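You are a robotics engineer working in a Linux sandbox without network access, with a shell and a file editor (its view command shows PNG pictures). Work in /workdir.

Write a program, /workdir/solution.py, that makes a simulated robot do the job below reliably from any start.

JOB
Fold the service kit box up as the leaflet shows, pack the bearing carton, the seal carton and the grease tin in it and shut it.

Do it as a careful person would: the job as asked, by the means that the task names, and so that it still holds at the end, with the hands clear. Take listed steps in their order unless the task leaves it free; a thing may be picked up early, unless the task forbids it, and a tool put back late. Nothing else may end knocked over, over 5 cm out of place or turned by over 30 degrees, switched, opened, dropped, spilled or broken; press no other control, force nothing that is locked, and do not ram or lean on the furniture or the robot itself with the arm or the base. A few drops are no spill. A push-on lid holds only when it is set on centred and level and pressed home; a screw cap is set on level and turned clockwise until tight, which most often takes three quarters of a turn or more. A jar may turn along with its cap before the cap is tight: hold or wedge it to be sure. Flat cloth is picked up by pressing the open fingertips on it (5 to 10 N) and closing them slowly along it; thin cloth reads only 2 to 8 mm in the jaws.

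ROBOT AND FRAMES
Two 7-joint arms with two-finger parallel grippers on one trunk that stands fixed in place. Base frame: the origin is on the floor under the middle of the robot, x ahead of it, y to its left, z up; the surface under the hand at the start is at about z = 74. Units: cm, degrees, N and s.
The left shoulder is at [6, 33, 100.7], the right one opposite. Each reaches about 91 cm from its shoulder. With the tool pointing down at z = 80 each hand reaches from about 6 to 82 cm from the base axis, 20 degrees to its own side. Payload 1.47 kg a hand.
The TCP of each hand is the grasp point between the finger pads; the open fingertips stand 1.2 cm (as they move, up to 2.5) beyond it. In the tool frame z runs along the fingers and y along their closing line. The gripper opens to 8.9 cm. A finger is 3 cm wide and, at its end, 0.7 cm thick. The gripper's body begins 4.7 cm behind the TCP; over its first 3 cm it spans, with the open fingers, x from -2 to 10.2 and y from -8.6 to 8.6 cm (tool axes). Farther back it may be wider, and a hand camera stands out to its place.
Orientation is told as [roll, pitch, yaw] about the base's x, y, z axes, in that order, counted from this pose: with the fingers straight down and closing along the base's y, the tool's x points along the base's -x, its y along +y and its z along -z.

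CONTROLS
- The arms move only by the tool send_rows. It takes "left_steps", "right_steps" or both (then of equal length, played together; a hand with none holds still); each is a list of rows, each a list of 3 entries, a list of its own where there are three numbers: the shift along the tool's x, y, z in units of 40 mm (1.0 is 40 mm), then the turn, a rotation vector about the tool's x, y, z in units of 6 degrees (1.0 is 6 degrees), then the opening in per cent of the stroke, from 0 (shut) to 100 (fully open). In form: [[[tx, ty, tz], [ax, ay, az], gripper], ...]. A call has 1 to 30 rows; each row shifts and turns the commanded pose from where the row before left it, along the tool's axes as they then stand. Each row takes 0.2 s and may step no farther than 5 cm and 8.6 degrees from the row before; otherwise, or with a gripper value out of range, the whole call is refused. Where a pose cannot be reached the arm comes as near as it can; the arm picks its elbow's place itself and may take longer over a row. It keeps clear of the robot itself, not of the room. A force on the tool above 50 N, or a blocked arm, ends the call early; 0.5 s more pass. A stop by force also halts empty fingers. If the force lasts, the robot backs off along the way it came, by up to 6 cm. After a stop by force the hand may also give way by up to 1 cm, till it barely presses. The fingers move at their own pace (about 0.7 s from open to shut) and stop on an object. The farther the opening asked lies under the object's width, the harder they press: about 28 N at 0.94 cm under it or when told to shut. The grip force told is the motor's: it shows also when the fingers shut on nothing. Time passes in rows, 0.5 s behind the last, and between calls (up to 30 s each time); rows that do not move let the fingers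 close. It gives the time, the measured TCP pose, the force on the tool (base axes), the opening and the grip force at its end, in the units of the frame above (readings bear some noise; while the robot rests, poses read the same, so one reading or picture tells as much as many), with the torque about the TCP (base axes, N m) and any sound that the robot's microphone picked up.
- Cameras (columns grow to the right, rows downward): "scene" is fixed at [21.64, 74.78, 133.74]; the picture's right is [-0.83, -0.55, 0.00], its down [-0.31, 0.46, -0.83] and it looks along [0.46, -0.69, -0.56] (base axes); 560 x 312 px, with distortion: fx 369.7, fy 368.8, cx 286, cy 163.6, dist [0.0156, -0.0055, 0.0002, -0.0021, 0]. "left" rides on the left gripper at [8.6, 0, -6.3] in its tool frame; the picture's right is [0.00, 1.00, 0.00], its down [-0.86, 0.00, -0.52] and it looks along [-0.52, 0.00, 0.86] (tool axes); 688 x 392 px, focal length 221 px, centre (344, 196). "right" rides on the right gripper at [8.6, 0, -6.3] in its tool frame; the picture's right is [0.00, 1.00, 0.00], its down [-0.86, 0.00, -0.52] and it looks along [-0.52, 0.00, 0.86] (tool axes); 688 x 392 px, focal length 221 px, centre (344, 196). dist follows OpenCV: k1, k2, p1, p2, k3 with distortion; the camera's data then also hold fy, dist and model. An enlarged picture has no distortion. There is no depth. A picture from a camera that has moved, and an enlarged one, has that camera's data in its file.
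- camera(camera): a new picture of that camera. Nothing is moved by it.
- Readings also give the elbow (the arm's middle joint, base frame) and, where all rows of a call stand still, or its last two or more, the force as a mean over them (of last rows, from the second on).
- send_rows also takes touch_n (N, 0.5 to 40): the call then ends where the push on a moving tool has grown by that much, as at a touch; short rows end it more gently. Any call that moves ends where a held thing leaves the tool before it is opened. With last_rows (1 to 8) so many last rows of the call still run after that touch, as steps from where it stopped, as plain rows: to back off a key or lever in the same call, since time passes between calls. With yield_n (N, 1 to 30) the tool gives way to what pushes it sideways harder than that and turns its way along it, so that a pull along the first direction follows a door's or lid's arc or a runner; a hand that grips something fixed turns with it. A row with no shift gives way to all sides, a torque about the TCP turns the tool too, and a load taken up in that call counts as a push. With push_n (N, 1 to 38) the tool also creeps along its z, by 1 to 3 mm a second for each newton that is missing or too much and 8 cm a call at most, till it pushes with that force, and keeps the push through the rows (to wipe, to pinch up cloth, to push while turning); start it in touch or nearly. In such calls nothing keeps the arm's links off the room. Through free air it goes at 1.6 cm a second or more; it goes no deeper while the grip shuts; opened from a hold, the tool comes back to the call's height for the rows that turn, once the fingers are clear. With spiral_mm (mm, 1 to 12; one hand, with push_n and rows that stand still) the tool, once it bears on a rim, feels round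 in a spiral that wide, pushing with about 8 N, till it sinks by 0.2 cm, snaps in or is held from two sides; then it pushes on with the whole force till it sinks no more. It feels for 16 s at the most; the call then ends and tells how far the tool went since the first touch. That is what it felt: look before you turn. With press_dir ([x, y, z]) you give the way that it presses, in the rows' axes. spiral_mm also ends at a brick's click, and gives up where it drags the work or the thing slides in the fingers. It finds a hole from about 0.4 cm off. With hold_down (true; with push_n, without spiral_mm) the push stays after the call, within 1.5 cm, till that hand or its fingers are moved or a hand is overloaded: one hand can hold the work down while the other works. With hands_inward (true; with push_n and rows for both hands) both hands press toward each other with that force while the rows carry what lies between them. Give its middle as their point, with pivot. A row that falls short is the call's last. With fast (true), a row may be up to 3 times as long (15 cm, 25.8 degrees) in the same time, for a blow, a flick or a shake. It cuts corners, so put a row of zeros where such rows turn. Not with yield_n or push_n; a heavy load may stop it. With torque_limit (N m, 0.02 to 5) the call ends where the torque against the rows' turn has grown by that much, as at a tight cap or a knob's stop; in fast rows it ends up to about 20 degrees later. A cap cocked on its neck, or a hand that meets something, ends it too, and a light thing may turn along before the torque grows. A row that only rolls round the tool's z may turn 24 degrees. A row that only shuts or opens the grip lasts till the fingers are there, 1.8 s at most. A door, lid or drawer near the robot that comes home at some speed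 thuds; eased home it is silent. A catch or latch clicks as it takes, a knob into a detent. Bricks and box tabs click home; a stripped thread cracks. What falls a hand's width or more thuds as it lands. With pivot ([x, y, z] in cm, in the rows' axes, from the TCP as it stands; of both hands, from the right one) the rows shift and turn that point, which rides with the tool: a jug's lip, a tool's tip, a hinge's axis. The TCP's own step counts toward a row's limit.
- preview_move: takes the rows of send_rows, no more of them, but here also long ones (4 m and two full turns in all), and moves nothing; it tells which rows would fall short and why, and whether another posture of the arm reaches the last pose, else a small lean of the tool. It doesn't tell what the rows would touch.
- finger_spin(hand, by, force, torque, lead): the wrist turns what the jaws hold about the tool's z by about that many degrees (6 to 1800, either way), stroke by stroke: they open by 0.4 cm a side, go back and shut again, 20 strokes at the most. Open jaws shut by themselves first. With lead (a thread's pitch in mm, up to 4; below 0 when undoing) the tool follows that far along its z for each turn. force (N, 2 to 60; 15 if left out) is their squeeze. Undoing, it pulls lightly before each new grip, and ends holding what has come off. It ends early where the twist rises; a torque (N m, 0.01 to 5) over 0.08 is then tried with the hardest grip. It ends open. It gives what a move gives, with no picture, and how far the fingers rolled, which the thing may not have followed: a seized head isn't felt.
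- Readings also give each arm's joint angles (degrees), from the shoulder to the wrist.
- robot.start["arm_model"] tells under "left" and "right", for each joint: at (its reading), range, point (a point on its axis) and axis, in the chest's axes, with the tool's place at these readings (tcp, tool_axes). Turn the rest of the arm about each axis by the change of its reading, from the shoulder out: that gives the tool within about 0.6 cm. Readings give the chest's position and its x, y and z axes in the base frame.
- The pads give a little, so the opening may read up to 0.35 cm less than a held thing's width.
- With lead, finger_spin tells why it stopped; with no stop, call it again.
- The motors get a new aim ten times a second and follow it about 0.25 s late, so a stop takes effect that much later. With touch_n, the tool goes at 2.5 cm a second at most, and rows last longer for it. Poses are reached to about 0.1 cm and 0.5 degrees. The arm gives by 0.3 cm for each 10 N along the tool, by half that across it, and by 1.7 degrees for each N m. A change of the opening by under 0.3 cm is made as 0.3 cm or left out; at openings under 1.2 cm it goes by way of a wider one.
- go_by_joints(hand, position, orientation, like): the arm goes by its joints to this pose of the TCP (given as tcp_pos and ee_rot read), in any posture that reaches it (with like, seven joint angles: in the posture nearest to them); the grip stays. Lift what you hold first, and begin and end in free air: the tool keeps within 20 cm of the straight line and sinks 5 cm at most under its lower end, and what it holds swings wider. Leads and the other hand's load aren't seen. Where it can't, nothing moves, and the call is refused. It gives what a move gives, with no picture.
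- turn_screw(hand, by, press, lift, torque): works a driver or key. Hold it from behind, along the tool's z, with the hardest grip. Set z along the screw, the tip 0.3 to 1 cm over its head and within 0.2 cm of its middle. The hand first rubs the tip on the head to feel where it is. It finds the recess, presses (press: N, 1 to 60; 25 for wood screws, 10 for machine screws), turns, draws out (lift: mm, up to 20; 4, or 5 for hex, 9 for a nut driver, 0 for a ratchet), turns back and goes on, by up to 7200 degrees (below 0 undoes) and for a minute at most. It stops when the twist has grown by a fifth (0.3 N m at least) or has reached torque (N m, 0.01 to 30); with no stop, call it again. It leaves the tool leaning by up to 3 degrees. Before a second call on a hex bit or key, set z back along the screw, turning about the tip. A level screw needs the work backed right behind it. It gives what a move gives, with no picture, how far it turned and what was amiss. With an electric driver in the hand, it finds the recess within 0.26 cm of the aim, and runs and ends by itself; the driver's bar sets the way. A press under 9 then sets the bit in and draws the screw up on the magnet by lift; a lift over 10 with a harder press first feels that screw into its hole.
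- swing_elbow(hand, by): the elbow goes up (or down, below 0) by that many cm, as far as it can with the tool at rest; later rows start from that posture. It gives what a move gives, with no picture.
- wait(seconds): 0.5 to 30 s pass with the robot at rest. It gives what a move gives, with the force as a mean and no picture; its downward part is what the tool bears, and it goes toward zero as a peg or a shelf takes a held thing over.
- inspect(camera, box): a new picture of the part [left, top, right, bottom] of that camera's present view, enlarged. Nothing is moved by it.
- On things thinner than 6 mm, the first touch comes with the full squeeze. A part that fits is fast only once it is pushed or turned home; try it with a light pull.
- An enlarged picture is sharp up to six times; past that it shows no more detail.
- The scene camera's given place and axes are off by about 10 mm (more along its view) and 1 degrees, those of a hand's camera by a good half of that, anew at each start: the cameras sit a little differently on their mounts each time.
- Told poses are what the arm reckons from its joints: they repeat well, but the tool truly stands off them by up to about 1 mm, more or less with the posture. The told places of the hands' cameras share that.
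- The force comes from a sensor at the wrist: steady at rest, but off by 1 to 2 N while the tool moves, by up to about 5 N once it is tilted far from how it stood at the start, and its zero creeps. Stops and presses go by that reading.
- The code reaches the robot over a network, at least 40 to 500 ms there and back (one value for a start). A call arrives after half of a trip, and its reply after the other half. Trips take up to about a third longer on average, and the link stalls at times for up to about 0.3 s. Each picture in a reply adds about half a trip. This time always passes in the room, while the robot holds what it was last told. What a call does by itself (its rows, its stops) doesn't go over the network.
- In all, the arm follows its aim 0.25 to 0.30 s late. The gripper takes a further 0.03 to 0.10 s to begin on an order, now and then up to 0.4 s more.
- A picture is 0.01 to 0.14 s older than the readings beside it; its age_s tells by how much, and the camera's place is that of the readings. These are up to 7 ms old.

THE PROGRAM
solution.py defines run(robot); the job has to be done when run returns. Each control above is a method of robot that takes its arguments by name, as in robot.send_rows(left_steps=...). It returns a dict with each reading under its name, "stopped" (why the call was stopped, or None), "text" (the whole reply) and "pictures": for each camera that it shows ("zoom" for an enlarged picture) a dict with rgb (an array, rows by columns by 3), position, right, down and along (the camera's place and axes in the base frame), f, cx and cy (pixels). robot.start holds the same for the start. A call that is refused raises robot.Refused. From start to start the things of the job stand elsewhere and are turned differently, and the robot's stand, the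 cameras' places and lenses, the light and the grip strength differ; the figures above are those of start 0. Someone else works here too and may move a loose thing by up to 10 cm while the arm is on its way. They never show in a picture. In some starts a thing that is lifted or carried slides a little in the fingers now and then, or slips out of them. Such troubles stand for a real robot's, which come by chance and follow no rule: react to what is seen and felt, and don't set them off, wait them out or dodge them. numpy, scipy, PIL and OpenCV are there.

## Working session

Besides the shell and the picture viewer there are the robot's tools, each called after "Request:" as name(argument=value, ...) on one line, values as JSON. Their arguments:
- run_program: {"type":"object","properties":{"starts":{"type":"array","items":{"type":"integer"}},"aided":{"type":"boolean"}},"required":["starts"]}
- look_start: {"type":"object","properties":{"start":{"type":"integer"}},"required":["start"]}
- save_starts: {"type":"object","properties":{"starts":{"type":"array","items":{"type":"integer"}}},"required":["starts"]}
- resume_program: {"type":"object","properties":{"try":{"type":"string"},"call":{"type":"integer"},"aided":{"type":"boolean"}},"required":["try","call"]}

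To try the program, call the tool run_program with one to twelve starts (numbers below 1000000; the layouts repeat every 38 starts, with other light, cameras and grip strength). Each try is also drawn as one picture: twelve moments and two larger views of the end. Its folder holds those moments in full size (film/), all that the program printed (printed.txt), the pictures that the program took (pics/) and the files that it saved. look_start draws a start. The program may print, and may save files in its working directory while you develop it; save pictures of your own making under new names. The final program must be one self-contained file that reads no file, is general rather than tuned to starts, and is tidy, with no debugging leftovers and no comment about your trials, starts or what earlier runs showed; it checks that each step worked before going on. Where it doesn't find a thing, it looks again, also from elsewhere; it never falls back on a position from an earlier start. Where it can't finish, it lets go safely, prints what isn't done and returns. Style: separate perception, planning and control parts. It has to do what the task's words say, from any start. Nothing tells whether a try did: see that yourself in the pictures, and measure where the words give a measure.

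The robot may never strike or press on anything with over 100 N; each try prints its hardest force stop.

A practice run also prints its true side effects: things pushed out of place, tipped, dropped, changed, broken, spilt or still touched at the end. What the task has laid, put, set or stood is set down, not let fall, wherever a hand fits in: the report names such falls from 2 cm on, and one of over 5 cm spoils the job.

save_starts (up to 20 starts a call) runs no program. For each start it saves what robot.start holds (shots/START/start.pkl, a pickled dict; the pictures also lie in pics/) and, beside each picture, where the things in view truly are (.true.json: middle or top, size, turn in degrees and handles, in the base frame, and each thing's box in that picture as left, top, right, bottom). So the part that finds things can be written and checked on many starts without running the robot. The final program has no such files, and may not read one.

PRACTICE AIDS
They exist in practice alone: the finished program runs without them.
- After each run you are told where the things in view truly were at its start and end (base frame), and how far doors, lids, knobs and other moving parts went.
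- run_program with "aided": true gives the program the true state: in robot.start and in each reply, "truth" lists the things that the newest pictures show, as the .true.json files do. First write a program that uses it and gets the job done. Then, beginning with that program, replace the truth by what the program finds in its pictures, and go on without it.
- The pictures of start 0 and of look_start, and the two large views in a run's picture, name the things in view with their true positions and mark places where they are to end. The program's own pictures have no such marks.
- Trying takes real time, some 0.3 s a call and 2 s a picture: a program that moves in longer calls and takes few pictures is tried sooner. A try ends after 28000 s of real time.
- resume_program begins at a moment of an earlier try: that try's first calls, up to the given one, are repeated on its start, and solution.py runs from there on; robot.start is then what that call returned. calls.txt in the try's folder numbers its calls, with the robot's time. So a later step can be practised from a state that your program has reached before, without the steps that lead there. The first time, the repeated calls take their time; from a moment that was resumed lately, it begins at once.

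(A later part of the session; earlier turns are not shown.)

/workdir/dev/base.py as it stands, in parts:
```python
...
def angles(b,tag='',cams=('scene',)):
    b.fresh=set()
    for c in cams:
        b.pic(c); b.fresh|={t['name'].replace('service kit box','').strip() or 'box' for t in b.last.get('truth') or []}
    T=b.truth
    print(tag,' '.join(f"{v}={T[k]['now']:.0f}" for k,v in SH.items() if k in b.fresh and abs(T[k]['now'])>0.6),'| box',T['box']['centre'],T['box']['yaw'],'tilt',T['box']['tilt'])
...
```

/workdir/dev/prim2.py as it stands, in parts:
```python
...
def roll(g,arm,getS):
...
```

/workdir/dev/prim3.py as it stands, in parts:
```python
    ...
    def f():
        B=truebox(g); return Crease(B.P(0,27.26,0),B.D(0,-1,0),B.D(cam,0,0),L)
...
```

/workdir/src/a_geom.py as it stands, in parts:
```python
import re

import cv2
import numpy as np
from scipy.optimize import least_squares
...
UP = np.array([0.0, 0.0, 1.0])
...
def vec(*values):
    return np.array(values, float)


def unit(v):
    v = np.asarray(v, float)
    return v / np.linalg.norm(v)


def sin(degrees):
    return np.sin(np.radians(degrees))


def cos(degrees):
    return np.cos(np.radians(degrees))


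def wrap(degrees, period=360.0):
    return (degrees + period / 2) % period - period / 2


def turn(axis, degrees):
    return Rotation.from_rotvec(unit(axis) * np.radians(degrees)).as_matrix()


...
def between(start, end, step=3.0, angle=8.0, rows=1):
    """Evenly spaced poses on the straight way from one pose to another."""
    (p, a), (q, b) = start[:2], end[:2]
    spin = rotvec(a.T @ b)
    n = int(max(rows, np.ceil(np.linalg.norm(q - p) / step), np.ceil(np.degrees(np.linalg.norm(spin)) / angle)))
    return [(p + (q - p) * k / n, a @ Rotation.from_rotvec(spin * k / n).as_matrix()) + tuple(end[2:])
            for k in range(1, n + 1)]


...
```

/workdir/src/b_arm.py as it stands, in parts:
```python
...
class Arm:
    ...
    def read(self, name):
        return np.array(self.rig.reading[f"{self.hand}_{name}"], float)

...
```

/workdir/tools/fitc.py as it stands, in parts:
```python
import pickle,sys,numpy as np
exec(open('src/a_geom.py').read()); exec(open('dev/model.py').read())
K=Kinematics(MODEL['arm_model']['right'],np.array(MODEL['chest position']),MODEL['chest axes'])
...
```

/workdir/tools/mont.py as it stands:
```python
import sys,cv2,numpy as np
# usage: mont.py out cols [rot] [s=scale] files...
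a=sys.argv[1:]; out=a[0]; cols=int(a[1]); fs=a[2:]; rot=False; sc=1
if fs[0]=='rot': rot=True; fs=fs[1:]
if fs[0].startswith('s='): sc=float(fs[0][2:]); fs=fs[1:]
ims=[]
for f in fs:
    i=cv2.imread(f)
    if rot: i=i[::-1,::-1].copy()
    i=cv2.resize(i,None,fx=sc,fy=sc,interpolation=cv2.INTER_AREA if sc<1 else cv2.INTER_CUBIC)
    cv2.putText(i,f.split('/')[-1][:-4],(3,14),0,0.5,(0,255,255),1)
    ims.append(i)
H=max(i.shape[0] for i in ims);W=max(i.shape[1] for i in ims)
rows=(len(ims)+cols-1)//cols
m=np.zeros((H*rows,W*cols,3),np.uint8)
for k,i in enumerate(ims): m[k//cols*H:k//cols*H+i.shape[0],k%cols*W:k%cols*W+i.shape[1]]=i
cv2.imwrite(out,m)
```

View /workdir/v/m.png

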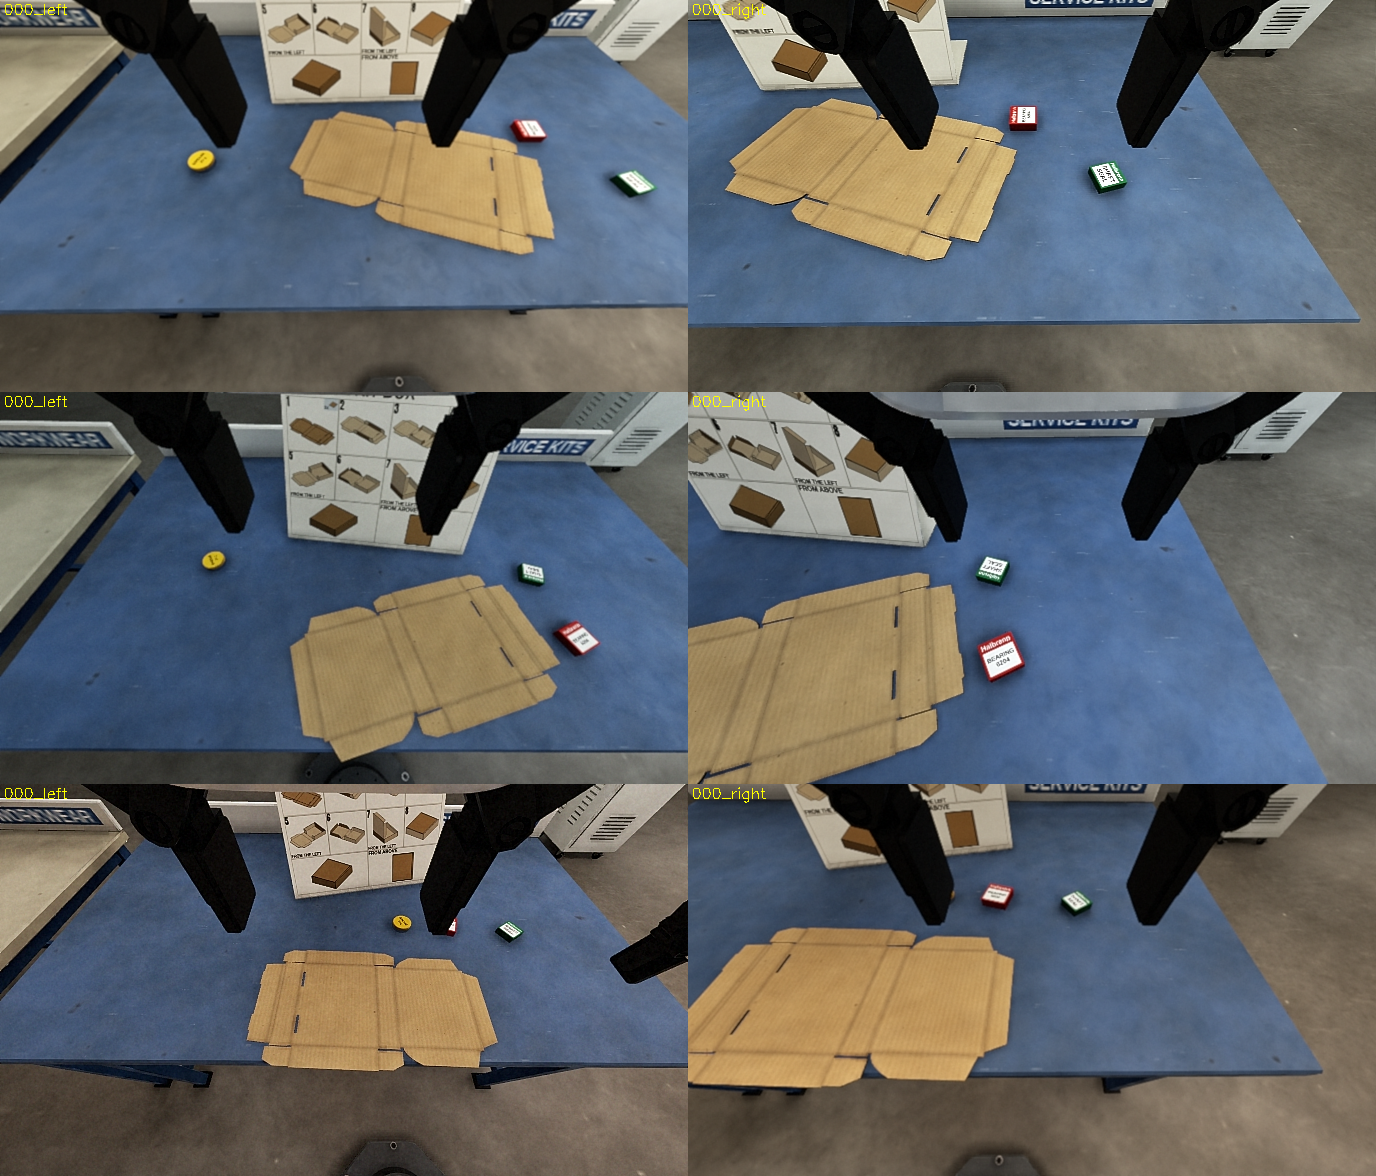

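```bash
cd /workdir && for r in 046 047 048 050 051 057 058; do echo $r $(ls runs/${r}_start33/pics | grep png | tr '\n' ' '); done; ls runs/058_start33; ls -la --time-style=full-iso runs/ | tail -16 | awk '{print $7,$9}'
```

```text
046 230_scene.png 290_scene.png 313_scene.png 320_right.png 337_right.png 355_right.png
047 352_right.png 364_right.png
048 369_right.png
050 386_scene.png 387_left.png 406_left.png 424_left.png 443_left.png
051 445_left.png 446_scene.png 455_left.png 473_left.png 491_left.png 507_left.png
057 500_scene.png 522_scene.png 571_scene.png 586_scene.png 600_right.png 607_scene.png 609_scene.png
058 573_scene.png 574_scene.png 589_scene.png 604_right.png 611_scene.png 613_scene.png
calls.txt
film
film.png
pics
printed.txt
solution.py
15:12:52.235678913 043_start33
15:18:38.823663348 044_start33
15:22:55.363651827 045_start33
15:31:18.771629220 046_start33
15:58:31.211555909 047_start33
16:01:26.735548026 048_start33
16:05:37.583536761 049_start33
16:10:29.911523633 050_start33
16:19:12.987500142 051_start33
16:27:39.447477397 052_start33
16:45:47.055428554 053_start33
16:51:32.631413035 054_start33
16:55:40.147401919 055_start33
17:07:18.767370545 056_start33
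17:27:33.835315978 057_start33
17:35:21.031294996 058_start33
```

```bash
cd /workdir && python3 tools/mont.py v/m.png 2 runs/046_start33/pics/320_right.png runs/046_start33/pics/337_right.png runs/048_start33/pics/369_right.png runs/051_start33/pics/507_left.png runs/050_start33/pics/406_left.png runs/058_start33/pics/604_right.png; ls runs/046_start33/pics; tail -3 runs/058_start33/calls.txt | cut -c1-200
```

```text
230_scene.json
230_scene.png
290_scene.json
290_scene.png
313_scene.json
313_scene.png
320_right.json
320_right.png
337_right.json
337_right.png
355_right.json
355_right.png
541 964.3 s camera
542 995.0 s wait
543 995.1 s camera
```

View /workdir/v/m.png

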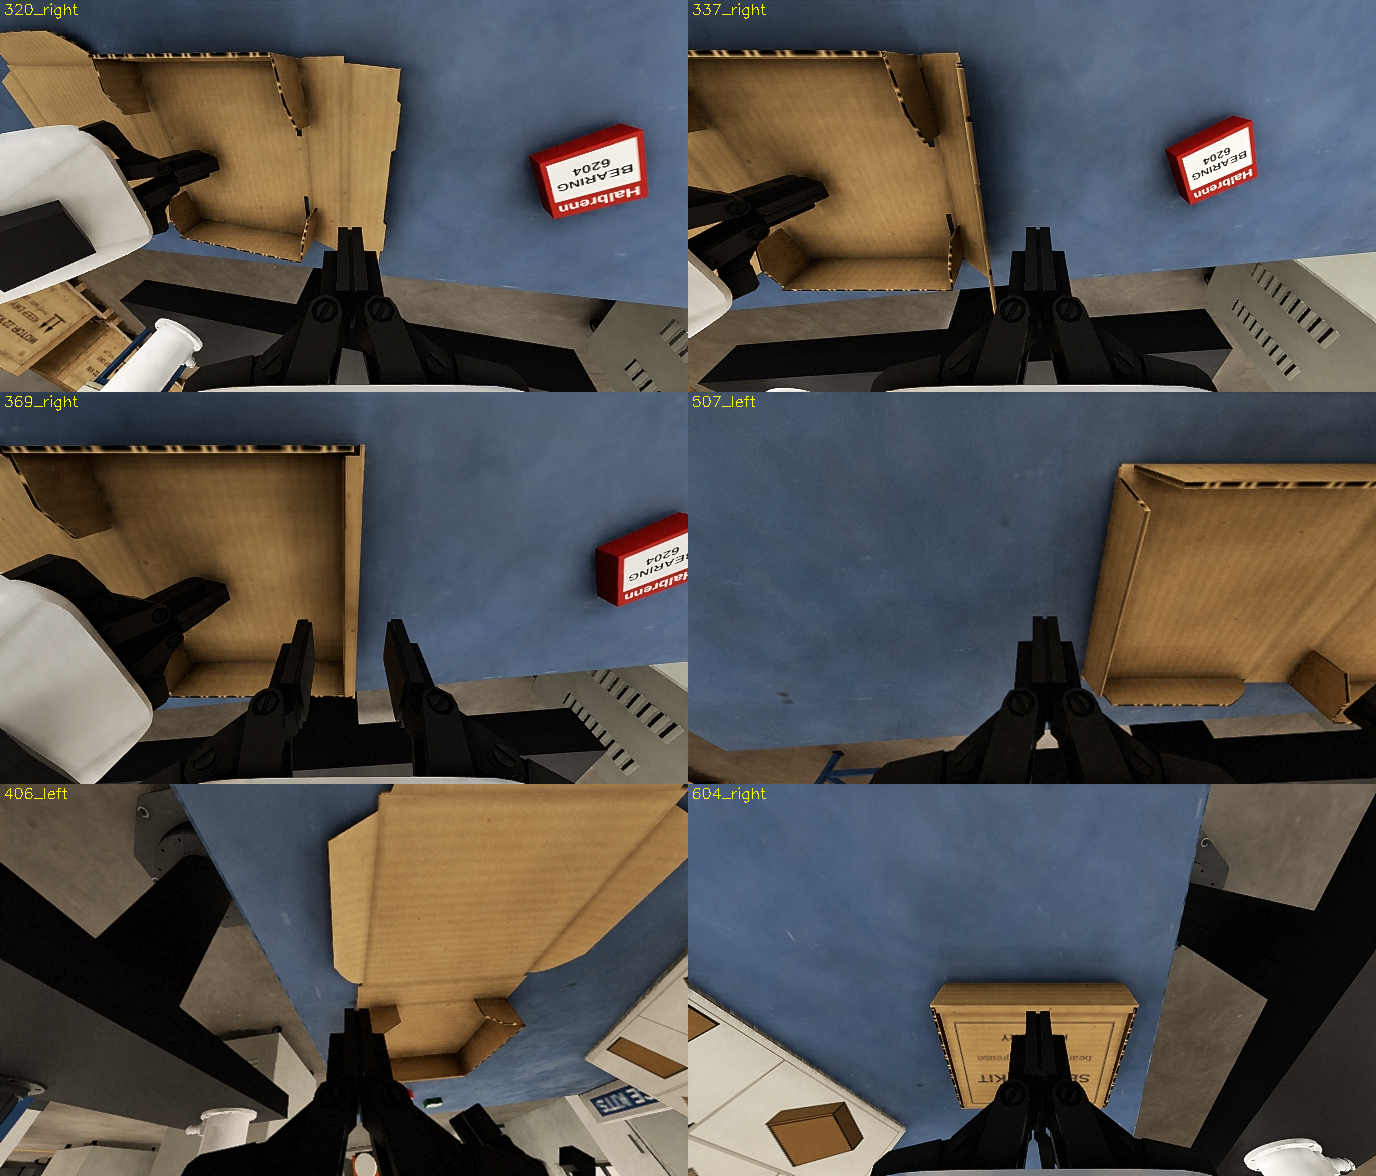

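```bash
cd /workdir && grep -il "fell\|fall\|thud" runs/05*/printed.txt; grep -i "fell\|fall\|thud\|left the tool" runs/05*/printed.txt | cut -c1-220; ls runs/003_start0/pics runs/004_start0/pics runs/005_start0/pics | grep png | tr '\n' ' '; python3 - <<'E'
import pickle
s=pickle.load(open('shots/0/start.pkl','rb')); print(list(s)); print({k:(v.shape if hasattr(v,'shape') else v) for k,v in s['pictures']['left'].items()})
E
cat tools/geo.py | head -40
```

```text
000_left.png 000_right.png 000_scene.png 003_right.png 004_zoom.png 005_zoom.png 006_zoom.png 007_zoom.png 008_zoom.png 009_zoom.png 000_left.png 000_right.png 000_scene.png 003_right.png 004_zoom.png 005_zoom.png 006_zoom.png 007_zoom.png 008_zoom.png 009_zoom.png 012_right.png 000_left.png 000_right.png 000_scene.png 003_zoom.png 004_zoom.png 005_zoom.png 006_zoom.png 007_zoom.png 008_zoom.png 009_zoom.png 010_zoom.png ['stopped', 'text', 't', 'left_tcp_pos', 'left_ee_rot', 'left_contact_force', 'left_ft_torque', 'left_width', 'left_grasp_force', 'left_joint angles', 'left_elbow', 'right_tcp_pos', 'right_ee_rot', 'right_contact_force', 'right_ft_torque', 'right_width', 'right_grasp_force', 'right_joint angles', 'right_elbow', 'chest position', 'chest axes', 'pictures', 'arm_model']
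{'position': (3,), 'right': (3,), 'down': (3,), 'along': (3,), 'f': 220.9, 'cx': 344.0, 'cy': 196.0, 'age_s': 0.015, 'rgb': (392, 688, 3)}
import json,numpy as np,collections
acc=collections.defaultdict(list)
P={}
for s in range(38):
    T={}
    for c in ['scene','left','right']:
        for t in json.load(open(f'shots/{s}/pics/000_{c}.true.json'))['things']: T[t['name'].replace('service kit box','').strip()]=t
    P[s]=T
ref=None
poses={}
for it in range(4):
    acc=collections.defaultdict(list)
    for s,T in P.items():
        pts={}
        for n,t in T.items():
            if 'pivot' in t:
                pts[n,'c']=t['centre'];pts[n,'p']=t['pivot']
                if 'handles' in t: pts[n,'h']=t['handles'][0]
        pts['','c']=T['']['centre']; pts['inside','c']=T['inside']['top']
        if ref is None:
            c=np.array(T['']['centre'][:2]);a=np.radians(T['']['yaw'])
        else:
            ks=[k for k in pts if k in ref]
            A=np.array([ref[k] for k in ks]);B=np.array([pts[k][:2] for k in ks])
            A0=A-A.mean(0);B0=B-B.mean(0)
            a=np.arctan2((A0[:,0]*B0[:,1]-A0[:,1]*B0[:,0]).sum(),(A0*B0).sum())
            R=np.array([[np.cos(a),-np.sin(a)],[np.sin(a),np.cos(a)]]);c=B.mean(0)-R@A.mean(0)
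        R=np.array([[np.cos(a),-np.sin(a)],[np.sin(a),np.cos(a)]])
        poses[s]=[c[0],c[1],np.degrees(a)]
        for k,p in pts.items(): acc[k].append(R.T@(np.array(p[:2])-c))
    ref={k:np.mean(v,0) for k,v in acc.items()}
for k in sorted(ref): print(k,ref[k].round(3),len(acc[k]),np.std(acc[k],0).round(2))
json.dump(poses,open('tools/poses.json','w'))
print(P[24]['leaflet'])
```

```bash
cd /workdir && python3 - <<'E'
import re
s=open('src/a_geom.py').read()
s=s.replace("import re\n\nimport cv2","import re\nfrom collections import namedtuple\n\nimport cv2")
s=s.replace("    return Rotation.from_rotvec(unit(axis) * np.radians(degrees)).as_matrix()","    return spun(unit(axis) * np.radians(degrees))")
s=s.replace("def turn(axis, degrees):","def spun(rotation_vector):\n    return cv2.Rodrigues(np.asarray(rotation_vector, float))[0]\n\n\ndef turn(axis, degrees):")
s=s.replace("Rotation.from_rotvec(spin * k / n).as_matrix()","spun(spin * k / n)")
open('src/a_geom.py','w').write(s)
E
cat > src/c_box.py <<'E'


# ======================================================================
# The box as a set of hinged panels
# ======================================================================
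# In the box's frame u runs away from the robot, v from the front wall to the lid and z up
# from the table. Panels are drawn where they lie in the flat blank.

TABLE = 74.0
CARD = 0.3
SIDE_U, FRONT_V, EAR_V, WALL, LID_V, WING_U, FLAP_V = 9.15, 8.15, 7.82, 3.81, 11.96, 8.7, 27.26
WALL_TOP, WING_DEPTH, FLAP_DEPTH = 0.67, 3.15, 3.04
SIDES = {1: "far", -1: "near"}
ENDS = {-1: "front", 1: "back"}

Panel = namedtuple("Panel", "parent hinge outward outline")


def blank_panels():
    def across(parent, start, end, *half_widths):
        half = list(zip(half_widths, (start, end)))
        return Panel(parent, vec(0, start, CARD / 2), vec(0, np.sign(end - start), 0),
                     np.array(half + [(-u, v) for u, v in half[::-1]]))

    panels = {
        "base": across(None, -FRONT_V, FRONT_V, SIDE_U, SIDE_U),
        "front wall": across("base", -FRONT_V, -FRONT_V - WALL, 9.25, 9.25),
        "wall top": across("front wall", -FRONT_V - WALL, -FRONT_V - WALL - WALL_TOP, 8.85, 8.85),
        "inner wall": across("wall top", -FRONT_V - WALL - WALL_TOP, -16.3, 8.85, 8.7),
        "back wall": across("base", FRONT_V, LID_V, 9.25, 9.25),
        "lid": across("back wall", LID_V, FLAP_V, WING_U, WING_U),
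        "flap": across("lid", FLAP_V, FLAP_V + FLAP_DEPTH, 8.3, 7.2),
    }
    for k, side in SIDES.items():
        def mirrored(*outline):
            return np.array(outline) * (k, 1)

        rim = SIDE_U + WALL
        panels[f"{side} side"] = Panel("base", vec(k * SIDE_U, 0, CARD / 2), vec(k, 0, 0),
                                       mirrored((SIDE_U, -EAR_V), (rim, -EAR_V), (rim, EAR_V), (SIDE_U, EAR_V)))
        for e, end in ((-1, -12.8), (1, 12.4)):
            panels[f"{side} {ENDS[e]} ear"] = Panel(
                f"{side} side", vec(0, e * EAR_V, CARD / 2), vec(0, e, 0),
                mirrored((9.4, e * EAR_V), (12.85, e * EAR_V), (12.85, end - 2 * e), (11.85, end), (9.4, end)))
        panels[f"{side} wing"] = Panel(
            "lid", vec(k * WING_U, 0, CARD / 2), vec(k, 0, 0),
            mirrored((WING_U, 12.5), (9.9, 12.8), (10.9, 13.55), (11.6, 14.7), (11.85, 16), (11.85, 25.6), (WING_U, 26.75)))
        panels[f"{side} tab"] = Panel("inner wall", vec(0, -16.3, CARD / 2), vec(0, -1, 0),
                                      mirrored((3.3, -16.3), (6.8, -16.3), (6.6, -16.6), (3.5, -16.6)))
    return panels


PANELS = blank_panels()


class Box:
    """Where the box lies (x, y, yaw), which side its lid is on and how far each crease is folded."""

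    def __init__(self, place, lid_side, angles=None):
        self.place, self.lid_side = np.array(place, float), lid_side
        self.angles = {**dict.fromkeys(PANELS, 0.0), **(angles or {})}
        self.origin = vec(*self.place[:2], TABLE)
        self.axes = turn(UP, self.place[2]) * (1, lid_side, 1)

    def at(self, place):
        return Box(place, self.lid_side, self.angles)

    def folded(self, angles):
        return Box(self.place, self.lid_side, {**self.angles, **angles})

    def point(self, u, v, z=0.0):
        return self.origin + self.axes @ (u, v, z)

    def direction(self, u, v, z=0.0):
        return self.axes @ (u, v, z)

    def local(self, points):
        return (points - self.origin) @ self.axes

    def frames(self):
        """For each panel, the matrix and the shift that take it from the flat blank into the room."""
        frames = {None: (self.axes, self.origin)}
        for name, panel in PANELS.items():
            matrix, shift = frames[panel.parent]
            fold = spun(vec(panel.outward[1], -panel.outward[0], 0) * np.radians(self.angles[name]))
            frames[name] = matrix @ fold, shift + matrix @ (panel.hinge - fold @ panel.hinge)
        return frames

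    def corners(self):
        """The corners of each panel, of both its faces."""
        frames = self.frames()
        return {name: prism(panel.outline, 0, CARD) @ frames[name][0].T + frames[name][1]
                for name, panel in PANELS.items()}


def prism(outline, bottom, top):
    return np.vstack([np.c_[outline, np.full(len(outline), z)] for z in (bottom, top)])


def rim_points(panel, spacing=0.6):
    """Points along a panel's outline, with the outline's outward normal at each."""
    points, normals = [], []
    for start, end in zip(panel.outline, np.roll(panel.outline, -1, 0)):
        count = int(np.linalg.norm(end - start) / spacing)
        normal = unit((end - start)[::-1] * (1, -1))
        normal *= np.sign(normal @ (start - panel.outline.mean(0)))
        points += [(*(start + (end - start) * (i + 1) / (count + 1)), 0) for i in range(count)]
        normals += [(*normal, 0)] * count
    return np.array(points), np.array(normals)


RIMS = {name: rim_points(panel) for name, panel in PANELS.items()}
E
cat > src/d_see.py <<'E'


# ======================================================================
# Perception
# ======================================================================

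def sample(image, pixels):
    """Read an image at pixel places; outside it reads zero."""
    pixels = np.clip(pixels - 0.5, -9, 9999).astype(np.float32)
    grid = pixels if pixels.ndim == 3 else pixels[None]
    return cv2.remap(image.astype(np.float32), grid[..., 0], grid[..., 1], cv2.INTER_LINEAR).reshape(pixels.shape[:-1])


class Picture:
    """A hand camera's picture with its colour classes. The mount is that camera's correction."""

    def __init__(self, data, mount):
        self.mount = mount
        self.told = np.array(data["position"], float), np.column_stack([data[k] for k in ("right", "down", "along")])
        self.focal, self.centre = data["f"], vec(data["cx"], data["cy"])
        self.rgb = np.asarray(data["rgb"], np.float32)
        r, g, b = cv2.split(cv2.GaussianBlur(self.rgb, (0, 0), 0.6))
        self.table = (b > 1.2 * r + 3) & (b > 1.08 * g)
        self.card = (r > 30) & (b < 0.72 * r) & (b > 0.33 * g) & (g > 0.6 * r) & (g < 0.95 * r)
        self.blueness = b - 0.5 * r

    def camera(self):
        position, axes = self.told
        return position + axes @ self.mount[:3], axes @ spun(np.radians(self.mount[3:]))

    def project(self, points):
        position, axes = self.camera()
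        local = (points - position) @ axes
        return self.centre + self.focal * local[..., :2] / np.maximum(local[..., 2:], 0.05)

    def on_plane(self, pixels, z):
        position, axes = self.camera()
        ray = axes @ np.append((pixels - self.centre) / self.focal, 1)
        return position + ray * (z - position[2]) / min(ray[2], -1e-3)

    def draw(self, solids):
        """The mask of some convex solids, each given by its corners."""
        mask = np.zeros(self.card.shape, np.uint8)
        for corners in solids:
            hull = cv2.convexHull(np.rint(8 * np.clip(self.project(corners) - 0.5, -3e4, 3e4)).astype(np.int32))
            cv2.fillConvexPoly(mask, hull, 1, shift=3)
        return mask


class Outline:
    """The box's outline as a picture should show it, matched with the edges between card and table."""

    def __init__(self, box, picture, reach):
        self.picture = picture
        names, points, pixels, normals = self.expected(box)
        steps = np.arange(-reach - 4, reach + 4.1, 0.5)
        line = pixels[:, None] + normals[:, None] * steps[:, None]
        blue, table, card = (sample(image, line) for image in (picture.blueness, picture.table, picture.card))
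        inside, outside, middle = blue[:, 4:-12], blue[:, 12:-4], slice(8, -8)
        fitting = (table[:, 13:-3] > 0.9) & (card[:, :-16] + card[:, 4:-12] > 0.9) & (inside < 0.4 * outside)
        rise = (blue[:, 9:-7] - blue[:, 7:-9]) * fitting / (1 + (steps[middle] / reach) ** 2)
        best, rows = rise.argmax(1), np.arange(len(rise))
        around = (rows[:, None], best[:, None] + np.arange(4, 13))
        level = (blue[around] - blue[around][:, :1]) / np.maximum(blue[around][:, -1:] - blue[around][:, :1], 1)
        offset = steps[middle][best] + 2.25 - 0.5 * np.clip(level, 0, 1).sum(1)
        found = rise[rows, best] > 3
        centre = len(steps) // 2
        wrong = ~found & ((table[:, centre - 6] > 0.9) | (card[:, centre + 6] > 0.9))
        self.found, self.wrong = int(found.sum()), int(wrong.sum())
        self.names, self.points, self.normals = names[found], points[found], normals[found]
        self.edges = (pixels * normals).sum(1)[found] + offset[found]

    def expected(self, box):
        """Points on the box's outline: their panels, flat places, pixels and outward directions."""
        picture, frames, corners = self.picture, box.frames(), box.corners()
        eye, axes = picture.camera()
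        parts = []
        for name, (flat, normals) in RIMS.items():
            matrix, shift = frames[name]
            view = (eye - shift) @ matrix - flat - UP * CARD / 2
            flat = flat + UP * CARD * ((view[:, 2] > 0) != ((view * normals).sum(1) > 0))[:, None]
            world = flat @ matrix.T + shift
            pixels = picture.project(world)
            across = (picture.project(world + 0.05 * np.cross(UP, normals) @ matrix.T) - pixels)[:, ::-1] * (1, -1)
            across /= np.linalg.norm(across, axis=1, keepdims=True) + 1e-9
            inner = picture.project(world + (corners[name].mean(0) - world) * 0.05)
            across *= np.sign(((pixels - inner) * across).sum(1, keepdims=True))
            ahead = ((world - eye) @ axes[:, 2] > 3) & (np.abs(pixels - picture.centre) < picture.centre - 6).all(1)
            parts.append((np.full(len(flat), name)[ahead], flat[ahead], pixels[ahead], across[ahead]))
        names, points, pixels, normals = map(np.concatenate, zip(*parts))
        names, points, pixels, normals = (np.concatenate([a, b]) for a, b in zip(
            (names, points, pixels, normals), (["base"], [vec(0, 0, 0)], [vec(-99, -99)], [vec(1, 0)])))
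        mask = picture.draw(corners.values())
        free = sample(mask, pixels + 2 * normals) + sample(mask, pixels + 5 * normals) < 0.5
        return names[free], points[free], pixels[free], normals[free]

    def misses(self, frames):
        """How many pixels each matched point lies off its edge."""
        world = np.zeros_like(self.points)
        for name in set(self.names):
            own = self.names == name
            world[own] = self.points[own] @ frames[name][0].T + frames[name][1]
        return (self.picture.project(world) * self.normals).sum(1) - self.edges


def fit_box(box, pictures, doubts, mounts=(), reaches=(12, 8, 5, 3, 2)):
    """Fit the box's place, the creases named in doubts (degrees) and the given camera mounts.

    Gives the box, the number of outline points that agree with it and the number that do not."""
    names = list(doubts)
    prior = np.concatenate([box.place, [box.angles[name] for name in names], np.zeros(6 * len(mounts))])
    spread = np.concatenate([(2, 2, 5), list(doubts.values()), np.full(6 * len(mounts), 0.6)])
    values = np.concatenate([prior[:3 + len(names)], *mounts])

    def apply(values):
        for mount, part in zip(mounts, values[3 + len(names):].reshape(-1, 6)):
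            mount[:] = part
        return box.at(values[:3]).folded(dict(zip(names, values[3:])))

    def misses(values):
        frames = apply(values).frames()
        return np.concatenate([outline.misses(frames) for outline in outlines])

    for reach in reaches:
        outlines = [Outline(apply(values), picture, reach) for picture in pictures]
        error = misses(values)
        slopes = np.array([(misses(values + 1e-3 * one) - error) / 1e-3 for one in np.eye(len(values))]).T
        change = np.zeros(len(values))
        for width in np.geomspace(reach, 0.25 * reach, 6):
            weighted = slopes.T / (1 + ((error + slopes @ change) / width) ** 2) ** 2
            change = np.linalg.solve(weighted @ slopes + np.diag(spread ** -2.0),
                                     (prior - values) / spread ** 2 - weighted @ error)
        values = values + change
    close = int((np.abs(misses(values)) < 1.2).sum())
    return apply(values), close, sum(outline.found + outline.wrong for outline in outlines) - close


class Ground:
    """A map of the table's plane: what the pictures show at each cell."""

    CELL = 0.5
    CORNER = vec(0, -70)
    SHAPE = 200, 280

    def __init__(self, pictures):
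        cells = np.dstack([self.CORNER + self.CELL * np.indices(self.SHAPE).transpose(1, 2, 0), np.full(self.SHAPE, TABLE)])
        self.table, self.card = (sum(sample(getattr(picture, kind), picture.project(cells)) for picture in pictures)
                                 for kind in ("table", "card"))

    def places(self, box, yaws):
        """Rough places at which the box's flat shape best matches the card on the map."""
        evidence = (self.card - self.table) / np.maximum(self.card + self.table, 1)
        evidence = cv2.copyMakeBorder(evidence.astype(np.float32), *[70] * 4, cv2.BORDER_CONSTANT)
        matches = []
        for yaw in yaws:
            shape = np.zeros((141, 141), np.uint8)
            for corners in box.at((0, 0, yaw)).corners().values():
                cv2.fillConvexPoly(shape, cv2.convexHull(np.rint(corners[:, 1::-1] / self.CELL + 70).astype(np.int32)), 1)
            scores = cv2.matchTemplate(evidence, 2.0 * np.float32(shape) - cv2.dilate(shape, np.ones((9, 9))), cv2.TM_CCORR)
            _, score, _, cell = cv2.minMaxLoc(scores)
            matches.append((score, *(self.CORNER + self.CELL * vec(*cell[::-1])), yaw))
        return max(matches)[1:]
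E
mkdir -p tools && cat > tools/lib.py <<'E'
import sys,json,pickle,glob,time
exec(''.join(open(f'/workdir/src/{n}.py').read() for n in ('a_geom','c_box','d_see')))
def load(f,mount=None):
    c=json.load(open(f[:-4]+'.json')); c['rgb']=cv2.imread(f)[:,:,::-1].copy(); return Picture(c,np.zeros(6) if mount is None else mount)
POSES=json.load(open('/workdir/tools/poses.json'))
def true_box(s):
    x,y,a=POSES[str(s%38)]; return Box((x,y,wrap(a,180)),1 if abs(wrap(a))<90 else -1)
def overlay(p,box,s=2,reach=3):
    im=cv2.resize(p.rgb.astype(np.uint8)[:,:,::-1],None,fx=s,fy=s,interpolation=cv2.INTER_CUBIC)
    fr=box.frames()
    for n,pn in PANELS.items():
        c=prism(pn.outline,CARD,CARD)[:len(pn.outline)]@fr[n][0].T+fr[n][1]
        cv2.polylines(im,[np.rint(8*np.clip(p.project(c)*s-0.5,-3e4,3e4)).astype(np.int32)],True,(0,255,0),1,cv2.LINE_AA,3)
    return im
E
cat > /tmp/t1.py <<'E'
exec(open('/workdir/tools/lib.py').read())
for s in range(38):
    t0=time.time(); P=[load(f'shots/{s}/pics/000_{h}.png') for h in ('left','right')]; G=Ground(P); out=[]
    for ls in (1,-1):
        b=Box((0,0,0),ls); b=b.at(G.places(b,range(-90,90,5)))
        for p in P: p.mount[:]=0
        b,ok,bad=fit_box(b,P,{},[p.mount for p in P]); out.append((ok-bad,ok,bad,b))
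    out.sort(key=lambda x:-x[0]); T=true_box(s); b=out[0][3]
    print(s,b.lid_side==T.lid_side,(b.place-T.place).round(2),out[0][1:3],out[1][1:3],round(time.time()-t0,1))
E
python3 /tmp/t1.py
```

```text
0 True [-0.31  0.34  0.24] (386, 17) (178, 164) 0.8
1 True [ 0.19  0.46 -0.05] (278, 8) (120, 163) 0.7
2 True [-0.06 -0.12 -0.42] (403, 8) (154, 190) 0.8
3 True [ 0.03  0.18 -0.14] (407, 8) (187, 190) 0.8
4 True [-0.08 -0.25  0.16] (299, 38) (172, 160) 0.9
5 True [ 0.75  0.62 -0.08] (429, 11) (171, 225) 0.8
6 True [ 0.13 -0.24  0.34] (418, 5) (158, 205) 0.9
7 True [-0.36  0.42  0.09] (349, 10) (132, 190) 0.8
8 True [0.14 0.52 0.05] (377, 10) (168, 171) 0.8
9 True [ 0.24 -0.6  -0.85] (384, 20) (150, 210) 0.8
10 True [-0.24 -0.28  0.06] (342, 17) (146, 144) 0.8
11 True [-0.24 -0.33 -0.43] (404, 8) (165, 192) 0.7
12 True [ 0.02  0.22 -0.2 ] (392, 11) (144, 209) 0.7
13 True [ 0.33 -0.11  0.12] (352, 12) (153, 196) 0.7
14 True [-0.81  0.02  0.16] (323, 11) (116, 191) 0.6
15 True [1.12 0.04 0.04] (321, 5) (135, 132) 0.7
16 True [-0.54  0.48  0.27] (369, 26) (176, 170) 0.7
17 True [ 0.57  0.32 -0.16] (367, 23) (120, 220) 0.7
18 True [-0.37 -0.03  0.04] (373, 9) (171, 141) 0.8
19 True [-0.15 -0.1  -0.4 ] (367, 9) (132, 205) 0.7
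20 True [ 0.38  0.05 -0.23] (402, 13) (143, 225) 0.7
21 True [ 0.29 -0.04 -0.54] (400, 13) (143, 205) 0.8
22 True [-0.06 -0.28  0.36] (246, 13) (91, 144) 0.8
23 True [ 0.11 -0.4   0.04] (363, 16) (175, 209) 0.8
24 True [-0.27 -0.39  0.23] (349, 9) (147, 188) 0.8
25 True [ 0.33  0.51 -0.03] (401, 12) (157, 197) 0.8
26 True [ 1.16 -0.33 -0.57] (318, 6) (137, 126) 0.7
27 True [ 0.63  0.06 -0.27] (370, 30) (156, 247) 0.7
28 True [-0.09  0.35 -0.28] (317, 9) (150, 122) 0.7
29 True [-0.09 -0.3  -0.53] (273, 14) (109, 158) 0.7
30 True [-0.41 -0.44  0.24] (402, 11) (183, 189) 0.7
31 True [-0.55 -0.07  0.06] (383, 22) (159, 171) 0.7
32 True [-0.12 -0.09 -0.21] (314, 6) (131, 138) 0.7
33 True [-0.2   0.48 -0.2 ] (421, 10) (168, 235) 0.8
34 True [-0.39 -0.17 -0.2 ] (398, 28) (160, 206) 0.8
35 True [-0.32  0.25  0.24] (345, 15) (144, 198) 0.7
36 True [-0.46  0.01  0.18] (326, 9) (136, 134) 0.6
37 True [ 0.43 -0.28  0.02] (287, 12) (126, 251) 0.7
```

```bash
cd /workdir && cat >> src/d_see.py <<'E'

    def clear(self, box, things):
        """The cells known to be table top: seen as such, or under the blank or a thing."""
        seen = cv2.morphologyEx(np.uint8(self.table > 0.5), cv2.MORPH_OPEN, np.ones((3, 3)))
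        edge = np.argmax(seen[:, 30:-30].mean(1) > 0.4)
        covered = np.zeros_like(seen)
        for corners in [*box.corners().values(), *(thing.corners() for thing in things)]:
            cv2.fillConvexPoly(covered, cv2.convexHull(self.cells(corners)[:, ::-1].astype(np.int32)), 1)
        known = cv2.morphologyEx(seen | cv2.dilate(covered, np.ones((5, 5))), cv2.MORPH_CLOSE, np.ones((7, 7)))
        known[:edge] = 0
        return known > 0, self.CORNER[0] + self.CELL * edge

    def cells(self, points):
        return np.clip(np.rint((points[..., :2] - self.CORNER) / self.CELL), 0, np.array(self.SHAPE) - 1).astype(int)


Kind = namedtuple("Kind", "name width height round colour")
KINDS = (
    Kind("bearing carton", 5.0, 1.7, False, lambda r, g, b: (r > 1.75 * g) & (r > 1.6 * b) & (g < 1.5 * b + 8) & (r > 30)),
    Kind("seal carton", 4.4, 1.6, False, lambda r, g, b: (g > 1.25 * r + 2) & (g > 1.05 * b) & (g > 18)),
    Kind("grease tin", 4.5, 1.7, True, lambda r, g, b: (b < 0.45 * g) & (g - b > 0.7 * (r - b)) & (r > 80)),
)


class Thing:
    """One of the things to be packed, lying flat with the middle of its underside at foot."""

    def __init__(self, kind, foot, yaw):
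        self.kind, self.foot, self.yaw = kind, np.array(foot, float), yaw

    def corners(self, coloured=False):
        """Its corners; if coloured, only those of its coloured part (of the tin, the lid)."""
        kind = self.kind
        angles = self.yaw + (np.arange(0, 360, 10) if kind.round else np.arange(45, 360, 90))
        outline = np.c_[cos(angles), sin(angles)] * kind.width / (2 if kind.round else np.sqrt(2))
        return self.foot + prism(outline, kind.height - 0.1 if coloured and kind.round else 0, kind.height)


def find_thing(kind, pictures):
    """The thing of this kind that the pictures show most clearly, or None."""
    angles = np.arange(0, 360, 10)
    ways = np.array([cos(angles), sin(angles)])
    best, best_doubt = None, np.inf
    for picture in pictures:
        mask = np.uint8(kind.colour(*cv2.split(picture.rgb)))
        count, labels = cv2.connectedComponents(cv2.dilate(mask, np.ones((5, 5))))
        for label in np.nonzero(np.bincount(labels[mask > 0], minlength=count) > 25)[0]:
            pixels = np.argwhere((labels == label) & (mask > 0))[:, ::-1] + 0.5
            extent = (pixels @ ways).max(0) + 0.4
            guess = picture.on_plane((pixels.min(0) + pixels.max(0)) / 2, TABLE + kind.height)
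            scale = np.linalg.norm(guess - picture.camera()[0]) / picture.focal
            if not (5 < guess[0] < 100 and abs(guess[1]) < 70 and 2.5 < scale * np.ptp(pixels, axis=0).max() < 14):
                continue

            def misses(values):
                shown = picture.project(Thing(kind, values[:3], values[3]).corners(True))
                return np.append((shown @ ways).max(0) - extent, (values[2] - TABLE) / 0.15)

            fit = min((least_squares(misses, [*guess[:2], TABLE, yaw], max_nfev=25)
                       for yaw in ((0,) if kind.round else (0, 30, 60))), key=lambda f: f.cost)
            miss = np.sqrt(np.mean(fit.fun ** 2))
            if miss < 0.8 + 0.06 / scale and (miss + 1) * scale < best_doubt:
                best, best_doubt = Thing(kind, fit.x[:3], fit.x[3]), (miss + 1) * scale
    return best
E
cat > /tmp/t2.py <<'E'
exec(open('/workdir/tools/lib.py').read())
ims=[]
for s in range(38):
    t0=time.time(); P=[load(f'shots/{s}/pics/000_{h}.png') for h in ('left','right')]; G=Ground(P)
    T={}
    for c in ['scene','left','right']:
        for t in json.load(open(f'shots/{s}/pics/000_{c}.true.json'))['things']: T[t['name']]=t
    b,ok,bad=fit_box(true_box(s),P,{},[p.mount for p in P]); o=''; th=[]
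    for k in KINDS:
        t=find_thing(k,P); tr=T.get(k.name)
        if t is None: o+=f" | NONE {tr and tr['centre'][:2]}"; continue
        th.append(t); o+=f" | {tr['centre'][:2]} {(t.foot[:2]-tr['centre'][:2]).round(1)} {0 if k.round else wrap(t.yaw-tr['yaw'],90):.0f}"
        if tr['size'][0]!=k.width: print('size',tr['size'])
    known,edge=G.clear(b,th)
    print(s,edge,o)
    im=np.zeros(G.SHAPE+(3,),np.uint8); im[known]=(200,120,60)
    for c in [*b.corners().values()]: cv2.fillConvexPoly(im,cv2.convexHull(G.cells(c)[:,::-1].astype(np.int32)),(90,150,200))
    for k,col in zip(KINDS,((0,0,255),(0,255,0),(0,255,255))):
        if k.name in T: cv2.circle(im,tuple(int(x) for x in G.cells(np.array(T[k.name]['centre']))[::-1]),5,col,-1)
    for x in (20,40,60,80): im[x*2,::4]=255
    im[::4,140]=255
    im=im[::-1,::-1].copy(); cv2.putText(im,str(s),(3,20),0,0.7,(255,255,255),2); ims.append(cv2.resize(im,None,fx=0.75,fy=0.75,interpolation=cv2.INTER_AREA))
ims+=[ims[0]*0]*4
cv2.imwrite('v/m.png',np.vstack([np.hstack(ims[i:i+7]) for i in range(0,42,7)]))
E
python3 /tmp/t2.py
```

```text
0 40.0  | [73.8, -20.1] [0.8 0.5] 1 | [60.1, -33.5] [0.5 0. ] 0 | [65.6, 46.7] [-1.  -0.2] 0
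1 36.0  | [59.9, -13.0] [0.5 0.6] 1 | NONE [62.4, -33.3] | [58.2, 42.0] [0.2 0.5] 0
2 38.5  | NONE [56.1, -35.2] | NONE [64.2, -29.0] | [58.2, 38.0] [-0.1 -0.3] 0
3 40.0  | [45.9, -44.0] [0.3 0.3] 2 | [53.8, -41.2] [0.3 0.3] 1 | [56.9, 16.1] [-0.2 -0.1] 0
4 40.0  | NONE [73.1, -5.1] | NONE [71.2, -20.7] | [73.3, 5.9] [-0.5 -0.1] 0
5 35.0  | NONE [73.8, -18.8] | NONE [46.8, -46.6] | [61.0, 26.1] [0.7 0.8] 0
6 35.0  | NONE [70.1, -46.4] | [41.8, -37.9] [ 0.4 -0.2] 1 | [69.9, 29.2] [-0.3 -0.5] 0
7 30.0  | NONE [62.3, -24.8] | [53.3, -22.7] [0.1 0.5] 0 | [59.9, 34.4] [-0.5  0.4] 0
8 40.0  | [62.8, -33.6] [0.4 0.4] 1 | [48.1, -2.3] [0.2 0.8] 1 | [60.0, 35.4] [-0.   0.2] 0
9 30.5  | NONE [48.1, -34.4] | [45.6, -26.7] [ 0.2 -0.2] -2 | [69.2, 13.4] [ 0.3 -0.7] 0
10 35.0  | NONE [69.3, -23.8] | NONE [53.9, -29.3] | [58.4, 38.6] [-0.5 -0.7] 0
11 34.5  | NONE [77.1, -42.3] | NONE [52.8, -41.4] | [58.1, 26.1] [-0.1 -0.5] 0
12 34.0  | NONE [56.0, -36.1] | NONE [41.7, -34.8] | [67.4, 34.2] [0.2 0.4] 0
13 35.0  | NONE [74.5, -26.9] | NONE [54.2, -39.5] | [67.9, 38.0] [0.3 0. ] 0
14 35.0  | [50.3, -36.0] [-0.6  0.1] -0 | NONE [75.6, -25.8] | [56.9, 26.2] [-1.  -0.2] 0
15 26.5  | [42.6, -38.0] [1.1 0.2] -1 | NONE [57.0, -35.7] | [59.8, 35.0] [1.  0.2] 0
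16 39.0  | NONE [68.3, -29.5] | [46.1, -31.8] [-0.2  0.4] -1 | [62.3, 29.8] [-0.9  0.1] 0
17 36.0  | [73.9, -28.3] [1.3 0.3] -1 | [46.4, -31.2] [0.8 0.2] 0 | [48.9, 29.4] [0.5 0.5] 0
18 34.5  | NONE [68.9, -24.6] | NONE [65.8, -36.8] | [61.1, 38.4] [-0.6 -0.6] 0
19 35.5  | NONE [58.6, -34.5] | NONE [59.0, -22.6] | [78.8, 29.3] [-0.6 -0.4] 0
20 38.5  | NONE [64.0, -21.9] | NONE [49.8, -37.8] | [63.7, 40.3] [0.3 0. ] 0
21 40.0  | [66.8, -28.3] [ 0.7 -0.1] -0 | [48.4, -30.7] [0.3 0. ] -0 | [71.2, 28.2] [ 0.5 -0.1] 0
22 34.5  | NONE [56.5, -21.8] | NONE [47.1, -34.1] | [58.0, 44.9] [-0.2 -0.3] 0
23 27.0  | [55.6, -32.9] [ 0.6 -0.7] 3 | NONE [26.8, -20.6] | NONE [29.3, 28.1]
24 22.5  | [62.2, -32.0] [ 0.  -0.1] 1 | NONE [45.8, -33.8] | NONE [32.7, 29.0]
25 39.0  | NONE [73.5, -34.7] | NONE [60.3, -34.0] | [61.7, 28.3] [0.3 0.4] 0
26 32.5  | NONE [67.5, -28.7] | [43.3, -44.4] [ 0.9 -0. ] 0 | [65.1, -10.9] [ 1.1 -0.4] 0
27 31.0  | [65.7, -27.3] [0.7 0.1] 2 | [44.9, -35.2] [0.7 0.2] -1 | [63.5, 18.6] [0.8 0. ] 0
28 37.5  | NONE [66.7, -44.1] | NONE [55.1, -39.1] | [62.3, 27.1] [-0.2  0.1] 0
29 30.0  | [56.3, -27.4] [-0.3 -0.6] -1 | NONE [38.5, -36.5] | [47.3, 39.6] [ 0.1 -0.4] 0
30 38.5  | NONE [72.9, -44.1] | NONE [60.6, -49.1] | [77.9, 17.5] [-1.  -0.5] 0
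31 35.0  | [50.7, -29.6] [-0.2 -0.8] 1 | NONE [63.8, -23.7] | [46.4, 35.7] [-0.7 -0.1] 0
32 36.0  | NONE [70.5, -36.1] | NONE [60.8, -27.7] | [52.5, 41.7] [-0.1 -0.4] 0
33 33.5  | [48.8, -34.0] [-0.   0.7] -1 | NONE [58.8, -47.4] | [73.7, 26.6] [-0.6  0.1] 0
34 35.0  | [68.3, -30.0] [-0.4 -0.2] 1 | NONE [53.5, -46.6] | [52.7, 31.8] [-0.2 -0.6] 0
35 30.0  | [40.4, -48.1] [-0.1  0.1] 0 | NONE [69.6, -39.8] | [58.6, 29.9] [-0.6  0.3] 0
36 30.5  | NONE [66.0, -46.1] | [45.8, -46.4] [-0.1  0.2] -1 | [39.0, 19.1] [-0.4 -0.2] 0
37 35.0  | NONE [71.8, -48.2] | [46.3, -42.4] [ 0.6 -0.6] 1 | [62.4, 18.1] [ 0.4 -0.2] 0
```

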